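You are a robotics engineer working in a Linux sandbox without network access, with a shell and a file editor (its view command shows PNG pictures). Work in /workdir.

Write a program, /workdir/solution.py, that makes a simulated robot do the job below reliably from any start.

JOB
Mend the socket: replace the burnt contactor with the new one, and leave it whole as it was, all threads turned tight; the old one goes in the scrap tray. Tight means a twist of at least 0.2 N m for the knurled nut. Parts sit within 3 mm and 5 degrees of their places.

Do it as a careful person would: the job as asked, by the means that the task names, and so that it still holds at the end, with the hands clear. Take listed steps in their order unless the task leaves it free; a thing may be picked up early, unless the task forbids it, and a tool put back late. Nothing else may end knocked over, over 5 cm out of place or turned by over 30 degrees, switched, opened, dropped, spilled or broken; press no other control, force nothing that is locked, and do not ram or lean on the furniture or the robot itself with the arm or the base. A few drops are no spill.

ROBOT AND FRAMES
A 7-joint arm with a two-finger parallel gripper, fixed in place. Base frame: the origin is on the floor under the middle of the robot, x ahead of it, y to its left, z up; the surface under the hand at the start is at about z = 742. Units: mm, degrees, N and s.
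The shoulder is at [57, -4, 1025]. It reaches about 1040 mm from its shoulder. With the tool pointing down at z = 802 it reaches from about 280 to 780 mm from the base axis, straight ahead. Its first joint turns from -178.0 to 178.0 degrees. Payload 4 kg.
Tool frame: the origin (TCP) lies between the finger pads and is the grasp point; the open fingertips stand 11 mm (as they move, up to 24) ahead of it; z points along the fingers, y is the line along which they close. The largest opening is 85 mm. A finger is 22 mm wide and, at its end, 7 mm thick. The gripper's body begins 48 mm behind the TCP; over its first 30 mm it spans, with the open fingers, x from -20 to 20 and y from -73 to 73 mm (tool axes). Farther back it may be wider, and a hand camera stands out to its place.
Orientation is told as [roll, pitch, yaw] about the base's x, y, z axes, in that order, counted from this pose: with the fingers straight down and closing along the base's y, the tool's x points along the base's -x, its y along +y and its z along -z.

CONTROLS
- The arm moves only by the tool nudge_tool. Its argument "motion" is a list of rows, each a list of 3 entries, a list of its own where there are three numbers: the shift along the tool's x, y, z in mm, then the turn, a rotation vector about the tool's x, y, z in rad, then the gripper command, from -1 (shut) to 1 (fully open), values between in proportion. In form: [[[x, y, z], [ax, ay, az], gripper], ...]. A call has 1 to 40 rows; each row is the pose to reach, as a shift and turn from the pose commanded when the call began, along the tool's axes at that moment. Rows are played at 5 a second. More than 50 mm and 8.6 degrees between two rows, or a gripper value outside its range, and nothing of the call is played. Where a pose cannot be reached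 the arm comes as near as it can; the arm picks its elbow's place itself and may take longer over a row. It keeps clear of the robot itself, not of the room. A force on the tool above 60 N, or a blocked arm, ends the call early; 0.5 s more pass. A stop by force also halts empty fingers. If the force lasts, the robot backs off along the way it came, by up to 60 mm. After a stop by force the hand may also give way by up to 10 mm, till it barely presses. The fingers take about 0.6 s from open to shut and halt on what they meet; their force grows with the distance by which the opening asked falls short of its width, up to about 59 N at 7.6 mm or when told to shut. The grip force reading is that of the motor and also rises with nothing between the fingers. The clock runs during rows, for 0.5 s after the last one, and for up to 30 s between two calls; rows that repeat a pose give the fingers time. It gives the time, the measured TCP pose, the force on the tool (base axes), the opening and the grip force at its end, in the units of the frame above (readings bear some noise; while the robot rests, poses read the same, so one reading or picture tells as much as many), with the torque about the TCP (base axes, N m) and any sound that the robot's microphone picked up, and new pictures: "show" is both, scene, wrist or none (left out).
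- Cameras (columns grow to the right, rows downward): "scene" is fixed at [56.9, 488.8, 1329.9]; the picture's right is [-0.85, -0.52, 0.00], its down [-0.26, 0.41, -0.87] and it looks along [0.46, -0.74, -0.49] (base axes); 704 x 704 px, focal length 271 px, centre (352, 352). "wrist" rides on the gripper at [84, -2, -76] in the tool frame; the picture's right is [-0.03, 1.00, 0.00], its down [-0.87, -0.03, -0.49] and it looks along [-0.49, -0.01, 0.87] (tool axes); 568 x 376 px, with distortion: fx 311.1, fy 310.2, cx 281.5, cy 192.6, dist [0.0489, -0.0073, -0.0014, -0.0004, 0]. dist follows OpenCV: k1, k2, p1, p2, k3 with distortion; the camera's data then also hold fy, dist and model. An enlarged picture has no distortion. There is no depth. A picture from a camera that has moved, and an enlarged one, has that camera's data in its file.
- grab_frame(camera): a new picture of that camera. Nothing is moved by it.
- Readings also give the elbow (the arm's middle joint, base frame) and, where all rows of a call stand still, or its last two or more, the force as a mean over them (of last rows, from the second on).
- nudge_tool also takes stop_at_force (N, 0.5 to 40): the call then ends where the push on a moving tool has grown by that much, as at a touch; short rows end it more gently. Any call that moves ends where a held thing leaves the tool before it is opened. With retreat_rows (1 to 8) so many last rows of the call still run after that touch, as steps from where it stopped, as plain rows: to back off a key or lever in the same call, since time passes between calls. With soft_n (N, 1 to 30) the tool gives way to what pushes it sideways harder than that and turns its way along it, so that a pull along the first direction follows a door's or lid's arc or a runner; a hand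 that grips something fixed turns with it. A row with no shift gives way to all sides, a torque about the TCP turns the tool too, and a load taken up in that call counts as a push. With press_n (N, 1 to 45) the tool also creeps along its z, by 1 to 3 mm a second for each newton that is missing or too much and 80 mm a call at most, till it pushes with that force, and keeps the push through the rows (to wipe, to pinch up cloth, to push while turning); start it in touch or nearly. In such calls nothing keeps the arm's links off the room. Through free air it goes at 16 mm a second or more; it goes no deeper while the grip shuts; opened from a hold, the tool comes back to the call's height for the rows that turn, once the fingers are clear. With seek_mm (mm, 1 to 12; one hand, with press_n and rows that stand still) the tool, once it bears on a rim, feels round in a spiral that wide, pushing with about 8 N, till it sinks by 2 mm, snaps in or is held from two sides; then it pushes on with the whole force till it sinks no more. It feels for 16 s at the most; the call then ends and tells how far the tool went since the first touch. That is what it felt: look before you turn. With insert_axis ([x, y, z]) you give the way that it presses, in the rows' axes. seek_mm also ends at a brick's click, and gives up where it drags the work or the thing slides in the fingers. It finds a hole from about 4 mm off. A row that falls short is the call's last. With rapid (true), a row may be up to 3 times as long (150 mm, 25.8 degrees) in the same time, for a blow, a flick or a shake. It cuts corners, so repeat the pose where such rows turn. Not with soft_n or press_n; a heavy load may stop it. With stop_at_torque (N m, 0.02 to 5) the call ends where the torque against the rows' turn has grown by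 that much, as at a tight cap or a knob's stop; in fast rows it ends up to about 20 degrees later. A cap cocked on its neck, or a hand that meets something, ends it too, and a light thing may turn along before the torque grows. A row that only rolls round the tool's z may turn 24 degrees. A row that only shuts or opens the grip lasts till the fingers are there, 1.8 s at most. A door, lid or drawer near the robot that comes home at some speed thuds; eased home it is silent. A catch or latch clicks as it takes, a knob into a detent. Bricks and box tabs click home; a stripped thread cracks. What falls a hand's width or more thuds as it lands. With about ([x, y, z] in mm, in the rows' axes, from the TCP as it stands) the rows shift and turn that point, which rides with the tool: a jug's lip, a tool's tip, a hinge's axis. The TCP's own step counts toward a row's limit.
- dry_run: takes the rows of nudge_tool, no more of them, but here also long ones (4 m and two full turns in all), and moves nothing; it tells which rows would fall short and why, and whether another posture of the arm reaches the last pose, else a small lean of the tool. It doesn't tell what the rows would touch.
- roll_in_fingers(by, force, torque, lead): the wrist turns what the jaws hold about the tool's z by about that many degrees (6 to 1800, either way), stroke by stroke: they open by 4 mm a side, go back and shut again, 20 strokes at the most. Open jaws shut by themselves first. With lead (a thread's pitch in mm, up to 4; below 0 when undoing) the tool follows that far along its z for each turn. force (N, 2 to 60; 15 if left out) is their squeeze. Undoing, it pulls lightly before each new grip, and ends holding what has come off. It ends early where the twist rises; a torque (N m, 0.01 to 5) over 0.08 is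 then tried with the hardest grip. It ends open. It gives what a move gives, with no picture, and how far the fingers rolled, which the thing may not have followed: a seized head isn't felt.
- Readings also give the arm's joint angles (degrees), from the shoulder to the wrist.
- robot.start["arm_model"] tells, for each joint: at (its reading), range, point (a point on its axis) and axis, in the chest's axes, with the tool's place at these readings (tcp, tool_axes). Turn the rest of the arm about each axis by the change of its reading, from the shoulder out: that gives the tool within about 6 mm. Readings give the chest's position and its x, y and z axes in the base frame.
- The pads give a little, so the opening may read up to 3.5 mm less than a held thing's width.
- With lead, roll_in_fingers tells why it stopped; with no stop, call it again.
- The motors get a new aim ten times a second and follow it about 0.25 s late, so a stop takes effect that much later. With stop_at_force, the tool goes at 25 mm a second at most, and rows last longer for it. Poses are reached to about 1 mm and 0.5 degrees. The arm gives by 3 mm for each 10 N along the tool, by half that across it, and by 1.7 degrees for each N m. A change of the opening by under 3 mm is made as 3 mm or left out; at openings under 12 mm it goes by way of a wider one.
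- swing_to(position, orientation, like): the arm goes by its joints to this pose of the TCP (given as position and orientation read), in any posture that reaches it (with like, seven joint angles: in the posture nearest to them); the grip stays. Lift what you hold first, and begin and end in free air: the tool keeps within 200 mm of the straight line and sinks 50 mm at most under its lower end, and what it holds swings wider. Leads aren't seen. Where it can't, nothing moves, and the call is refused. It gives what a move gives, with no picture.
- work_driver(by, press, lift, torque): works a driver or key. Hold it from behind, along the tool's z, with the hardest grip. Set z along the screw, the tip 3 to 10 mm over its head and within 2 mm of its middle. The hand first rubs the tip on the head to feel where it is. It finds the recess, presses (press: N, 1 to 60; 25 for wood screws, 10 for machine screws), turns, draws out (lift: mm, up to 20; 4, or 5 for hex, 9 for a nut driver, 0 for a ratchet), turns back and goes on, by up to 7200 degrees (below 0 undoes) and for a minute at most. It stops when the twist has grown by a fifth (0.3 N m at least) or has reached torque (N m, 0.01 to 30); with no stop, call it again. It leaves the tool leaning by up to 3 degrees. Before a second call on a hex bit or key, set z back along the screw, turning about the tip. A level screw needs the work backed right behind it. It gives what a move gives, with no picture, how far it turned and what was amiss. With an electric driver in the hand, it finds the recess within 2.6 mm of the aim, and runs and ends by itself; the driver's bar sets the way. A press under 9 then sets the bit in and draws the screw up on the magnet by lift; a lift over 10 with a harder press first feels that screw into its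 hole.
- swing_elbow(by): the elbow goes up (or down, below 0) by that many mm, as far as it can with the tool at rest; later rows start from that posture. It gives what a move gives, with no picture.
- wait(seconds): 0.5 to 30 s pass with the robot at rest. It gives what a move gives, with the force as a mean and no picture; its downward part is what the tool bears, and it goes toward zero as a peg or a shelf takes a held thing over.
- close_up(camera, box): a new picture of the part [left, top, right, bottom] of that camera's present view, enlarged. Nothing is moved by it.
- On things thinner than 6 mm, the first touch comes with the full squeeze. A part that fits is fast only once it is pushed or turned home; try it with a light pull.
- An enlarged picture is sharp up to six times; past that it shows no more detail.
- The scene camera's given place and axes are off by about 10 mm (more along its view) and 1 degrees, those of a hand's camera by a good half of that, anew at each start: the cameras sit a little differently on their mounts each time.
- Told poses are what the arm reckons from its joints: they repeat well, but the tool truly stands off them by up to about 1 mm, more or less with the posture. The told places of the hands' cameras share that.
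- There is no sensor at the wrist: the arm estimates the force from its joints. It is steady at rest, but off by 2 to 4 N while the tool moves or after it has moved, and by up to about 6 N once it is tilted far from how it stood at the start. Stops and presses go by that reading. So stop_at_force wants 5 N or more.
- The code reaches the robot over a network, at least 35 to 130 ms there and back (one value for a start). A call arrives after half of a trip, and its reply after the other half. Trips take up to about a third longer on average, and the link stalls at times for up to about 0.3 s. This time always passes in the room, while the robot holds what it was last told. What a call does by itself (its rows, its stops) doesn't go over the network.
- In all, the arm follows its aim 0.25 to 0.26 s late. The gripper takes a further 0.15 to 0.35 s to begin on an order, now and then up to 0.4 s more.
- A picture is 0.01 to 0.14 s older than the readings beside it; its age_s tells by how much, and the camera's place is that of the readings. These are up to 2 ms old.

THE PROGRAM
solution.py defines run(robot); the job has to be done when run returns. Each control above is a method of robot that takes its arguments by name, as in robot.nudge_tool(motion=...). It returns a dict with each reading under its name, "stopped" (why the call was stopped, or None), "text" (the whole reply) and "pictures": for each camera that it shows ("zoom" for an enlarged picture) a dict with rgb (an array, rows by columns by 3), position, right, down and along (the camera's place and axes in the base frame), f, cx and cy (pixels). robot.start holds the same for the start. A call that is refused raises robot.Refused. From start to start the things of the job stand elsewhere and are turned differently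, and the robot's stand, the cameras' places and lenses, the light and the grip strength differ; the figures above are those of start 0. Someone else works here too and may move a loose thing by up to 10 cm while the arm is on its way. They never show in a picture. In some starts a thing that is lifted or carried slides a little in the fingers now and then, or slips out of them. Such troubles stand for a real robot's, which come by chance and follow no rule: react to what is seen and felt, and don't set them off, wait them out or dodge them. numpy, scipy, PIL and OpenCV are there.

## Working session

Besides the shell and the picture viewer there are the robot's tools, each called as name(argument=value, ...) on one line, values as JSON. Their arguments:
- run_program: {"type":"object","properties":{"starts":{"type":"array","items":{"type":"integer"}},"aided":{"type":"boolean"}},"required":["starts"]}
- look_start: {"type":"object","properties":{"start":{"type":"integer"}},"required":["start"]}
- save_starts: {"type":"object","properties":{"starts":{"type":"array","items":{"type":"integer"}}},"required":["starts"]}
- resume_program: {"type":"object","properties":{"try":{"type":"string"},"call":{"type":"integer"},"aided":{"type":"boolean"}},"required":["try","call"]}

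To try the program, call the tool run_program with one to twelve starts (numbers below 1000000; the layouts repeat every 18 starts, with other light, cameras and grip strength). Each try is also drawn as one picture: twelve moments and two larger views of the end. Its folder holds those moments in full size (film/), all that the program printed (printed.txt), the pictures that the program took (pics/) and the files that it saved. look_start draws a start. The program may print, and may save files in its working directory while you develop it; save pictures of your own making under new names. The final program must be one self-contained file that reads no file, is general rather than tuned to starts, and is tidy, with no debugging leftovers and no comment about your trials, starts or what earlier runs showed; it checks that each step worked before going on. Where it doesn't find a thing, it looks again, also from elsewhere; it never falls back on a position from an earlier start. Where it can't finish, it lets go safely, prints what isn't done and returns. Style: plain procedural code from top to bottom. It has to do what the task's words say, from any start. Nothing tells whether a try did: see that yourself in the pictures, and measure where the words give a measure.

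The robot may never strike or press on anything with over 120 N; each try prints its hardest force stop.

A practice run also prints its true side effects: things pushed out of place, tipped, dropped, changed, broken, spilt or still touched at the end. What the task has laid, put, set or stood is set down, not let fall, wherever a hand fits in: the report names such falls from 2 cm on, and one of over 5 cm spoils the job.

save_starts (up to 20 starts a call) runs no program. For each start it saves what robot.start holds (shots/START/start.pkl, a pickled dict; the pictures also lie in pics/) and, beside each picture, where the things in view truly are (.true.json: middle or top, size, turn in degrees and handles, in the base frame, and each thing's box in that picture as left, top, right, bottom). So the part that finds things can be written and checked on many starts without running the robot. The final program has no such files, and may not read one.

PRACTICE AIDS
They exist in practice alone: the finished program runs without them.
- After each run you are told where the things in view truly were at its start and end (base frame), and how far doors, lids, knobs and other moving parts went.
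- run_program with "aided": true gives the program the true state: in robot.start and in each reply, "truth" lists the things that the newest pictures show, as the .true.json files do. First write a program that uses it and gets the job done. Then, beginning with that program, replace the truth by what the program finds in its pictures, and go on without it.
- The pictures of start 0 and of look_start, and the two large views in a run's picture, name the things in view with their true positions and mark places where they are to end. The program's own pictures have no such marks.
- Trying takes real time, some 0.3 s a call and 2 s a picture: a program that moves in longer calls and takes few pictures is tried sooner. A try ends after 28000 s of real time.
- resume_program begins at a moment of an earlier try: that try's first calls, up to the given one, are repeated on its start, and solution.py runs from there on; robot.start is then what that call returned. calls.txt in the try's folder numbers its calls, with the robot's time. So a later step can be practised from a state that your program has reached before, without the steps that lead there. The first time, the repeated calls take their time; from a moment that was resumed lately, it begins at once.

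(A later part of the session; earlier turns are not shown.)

View /tmp/ga.png

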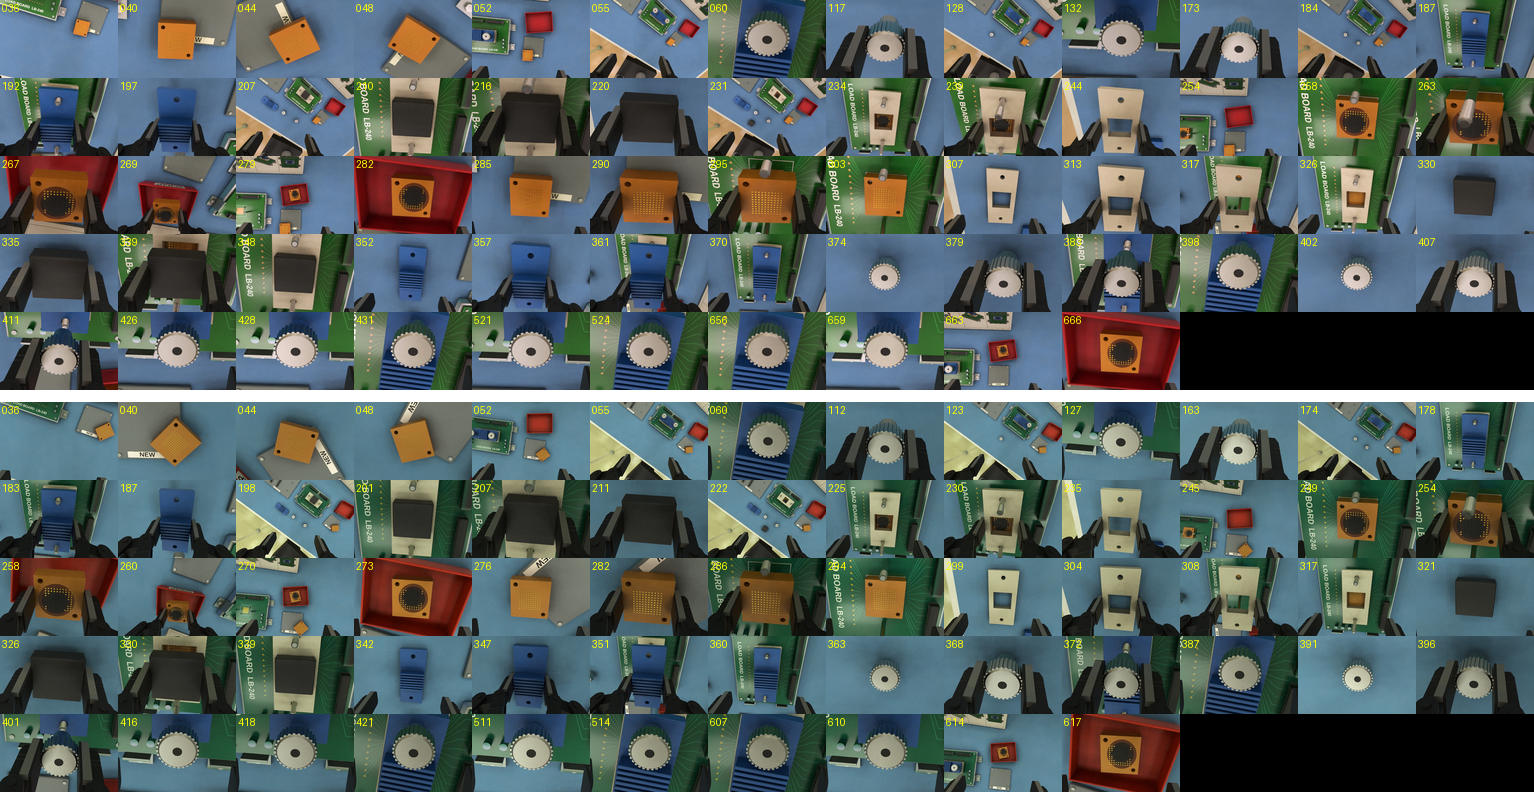

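View /tmp/m.png

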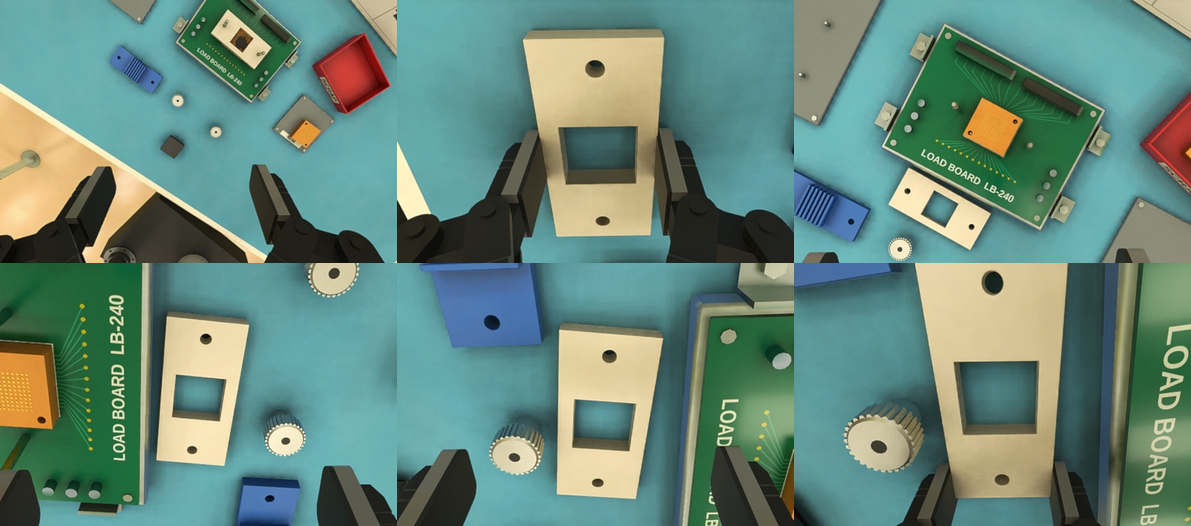

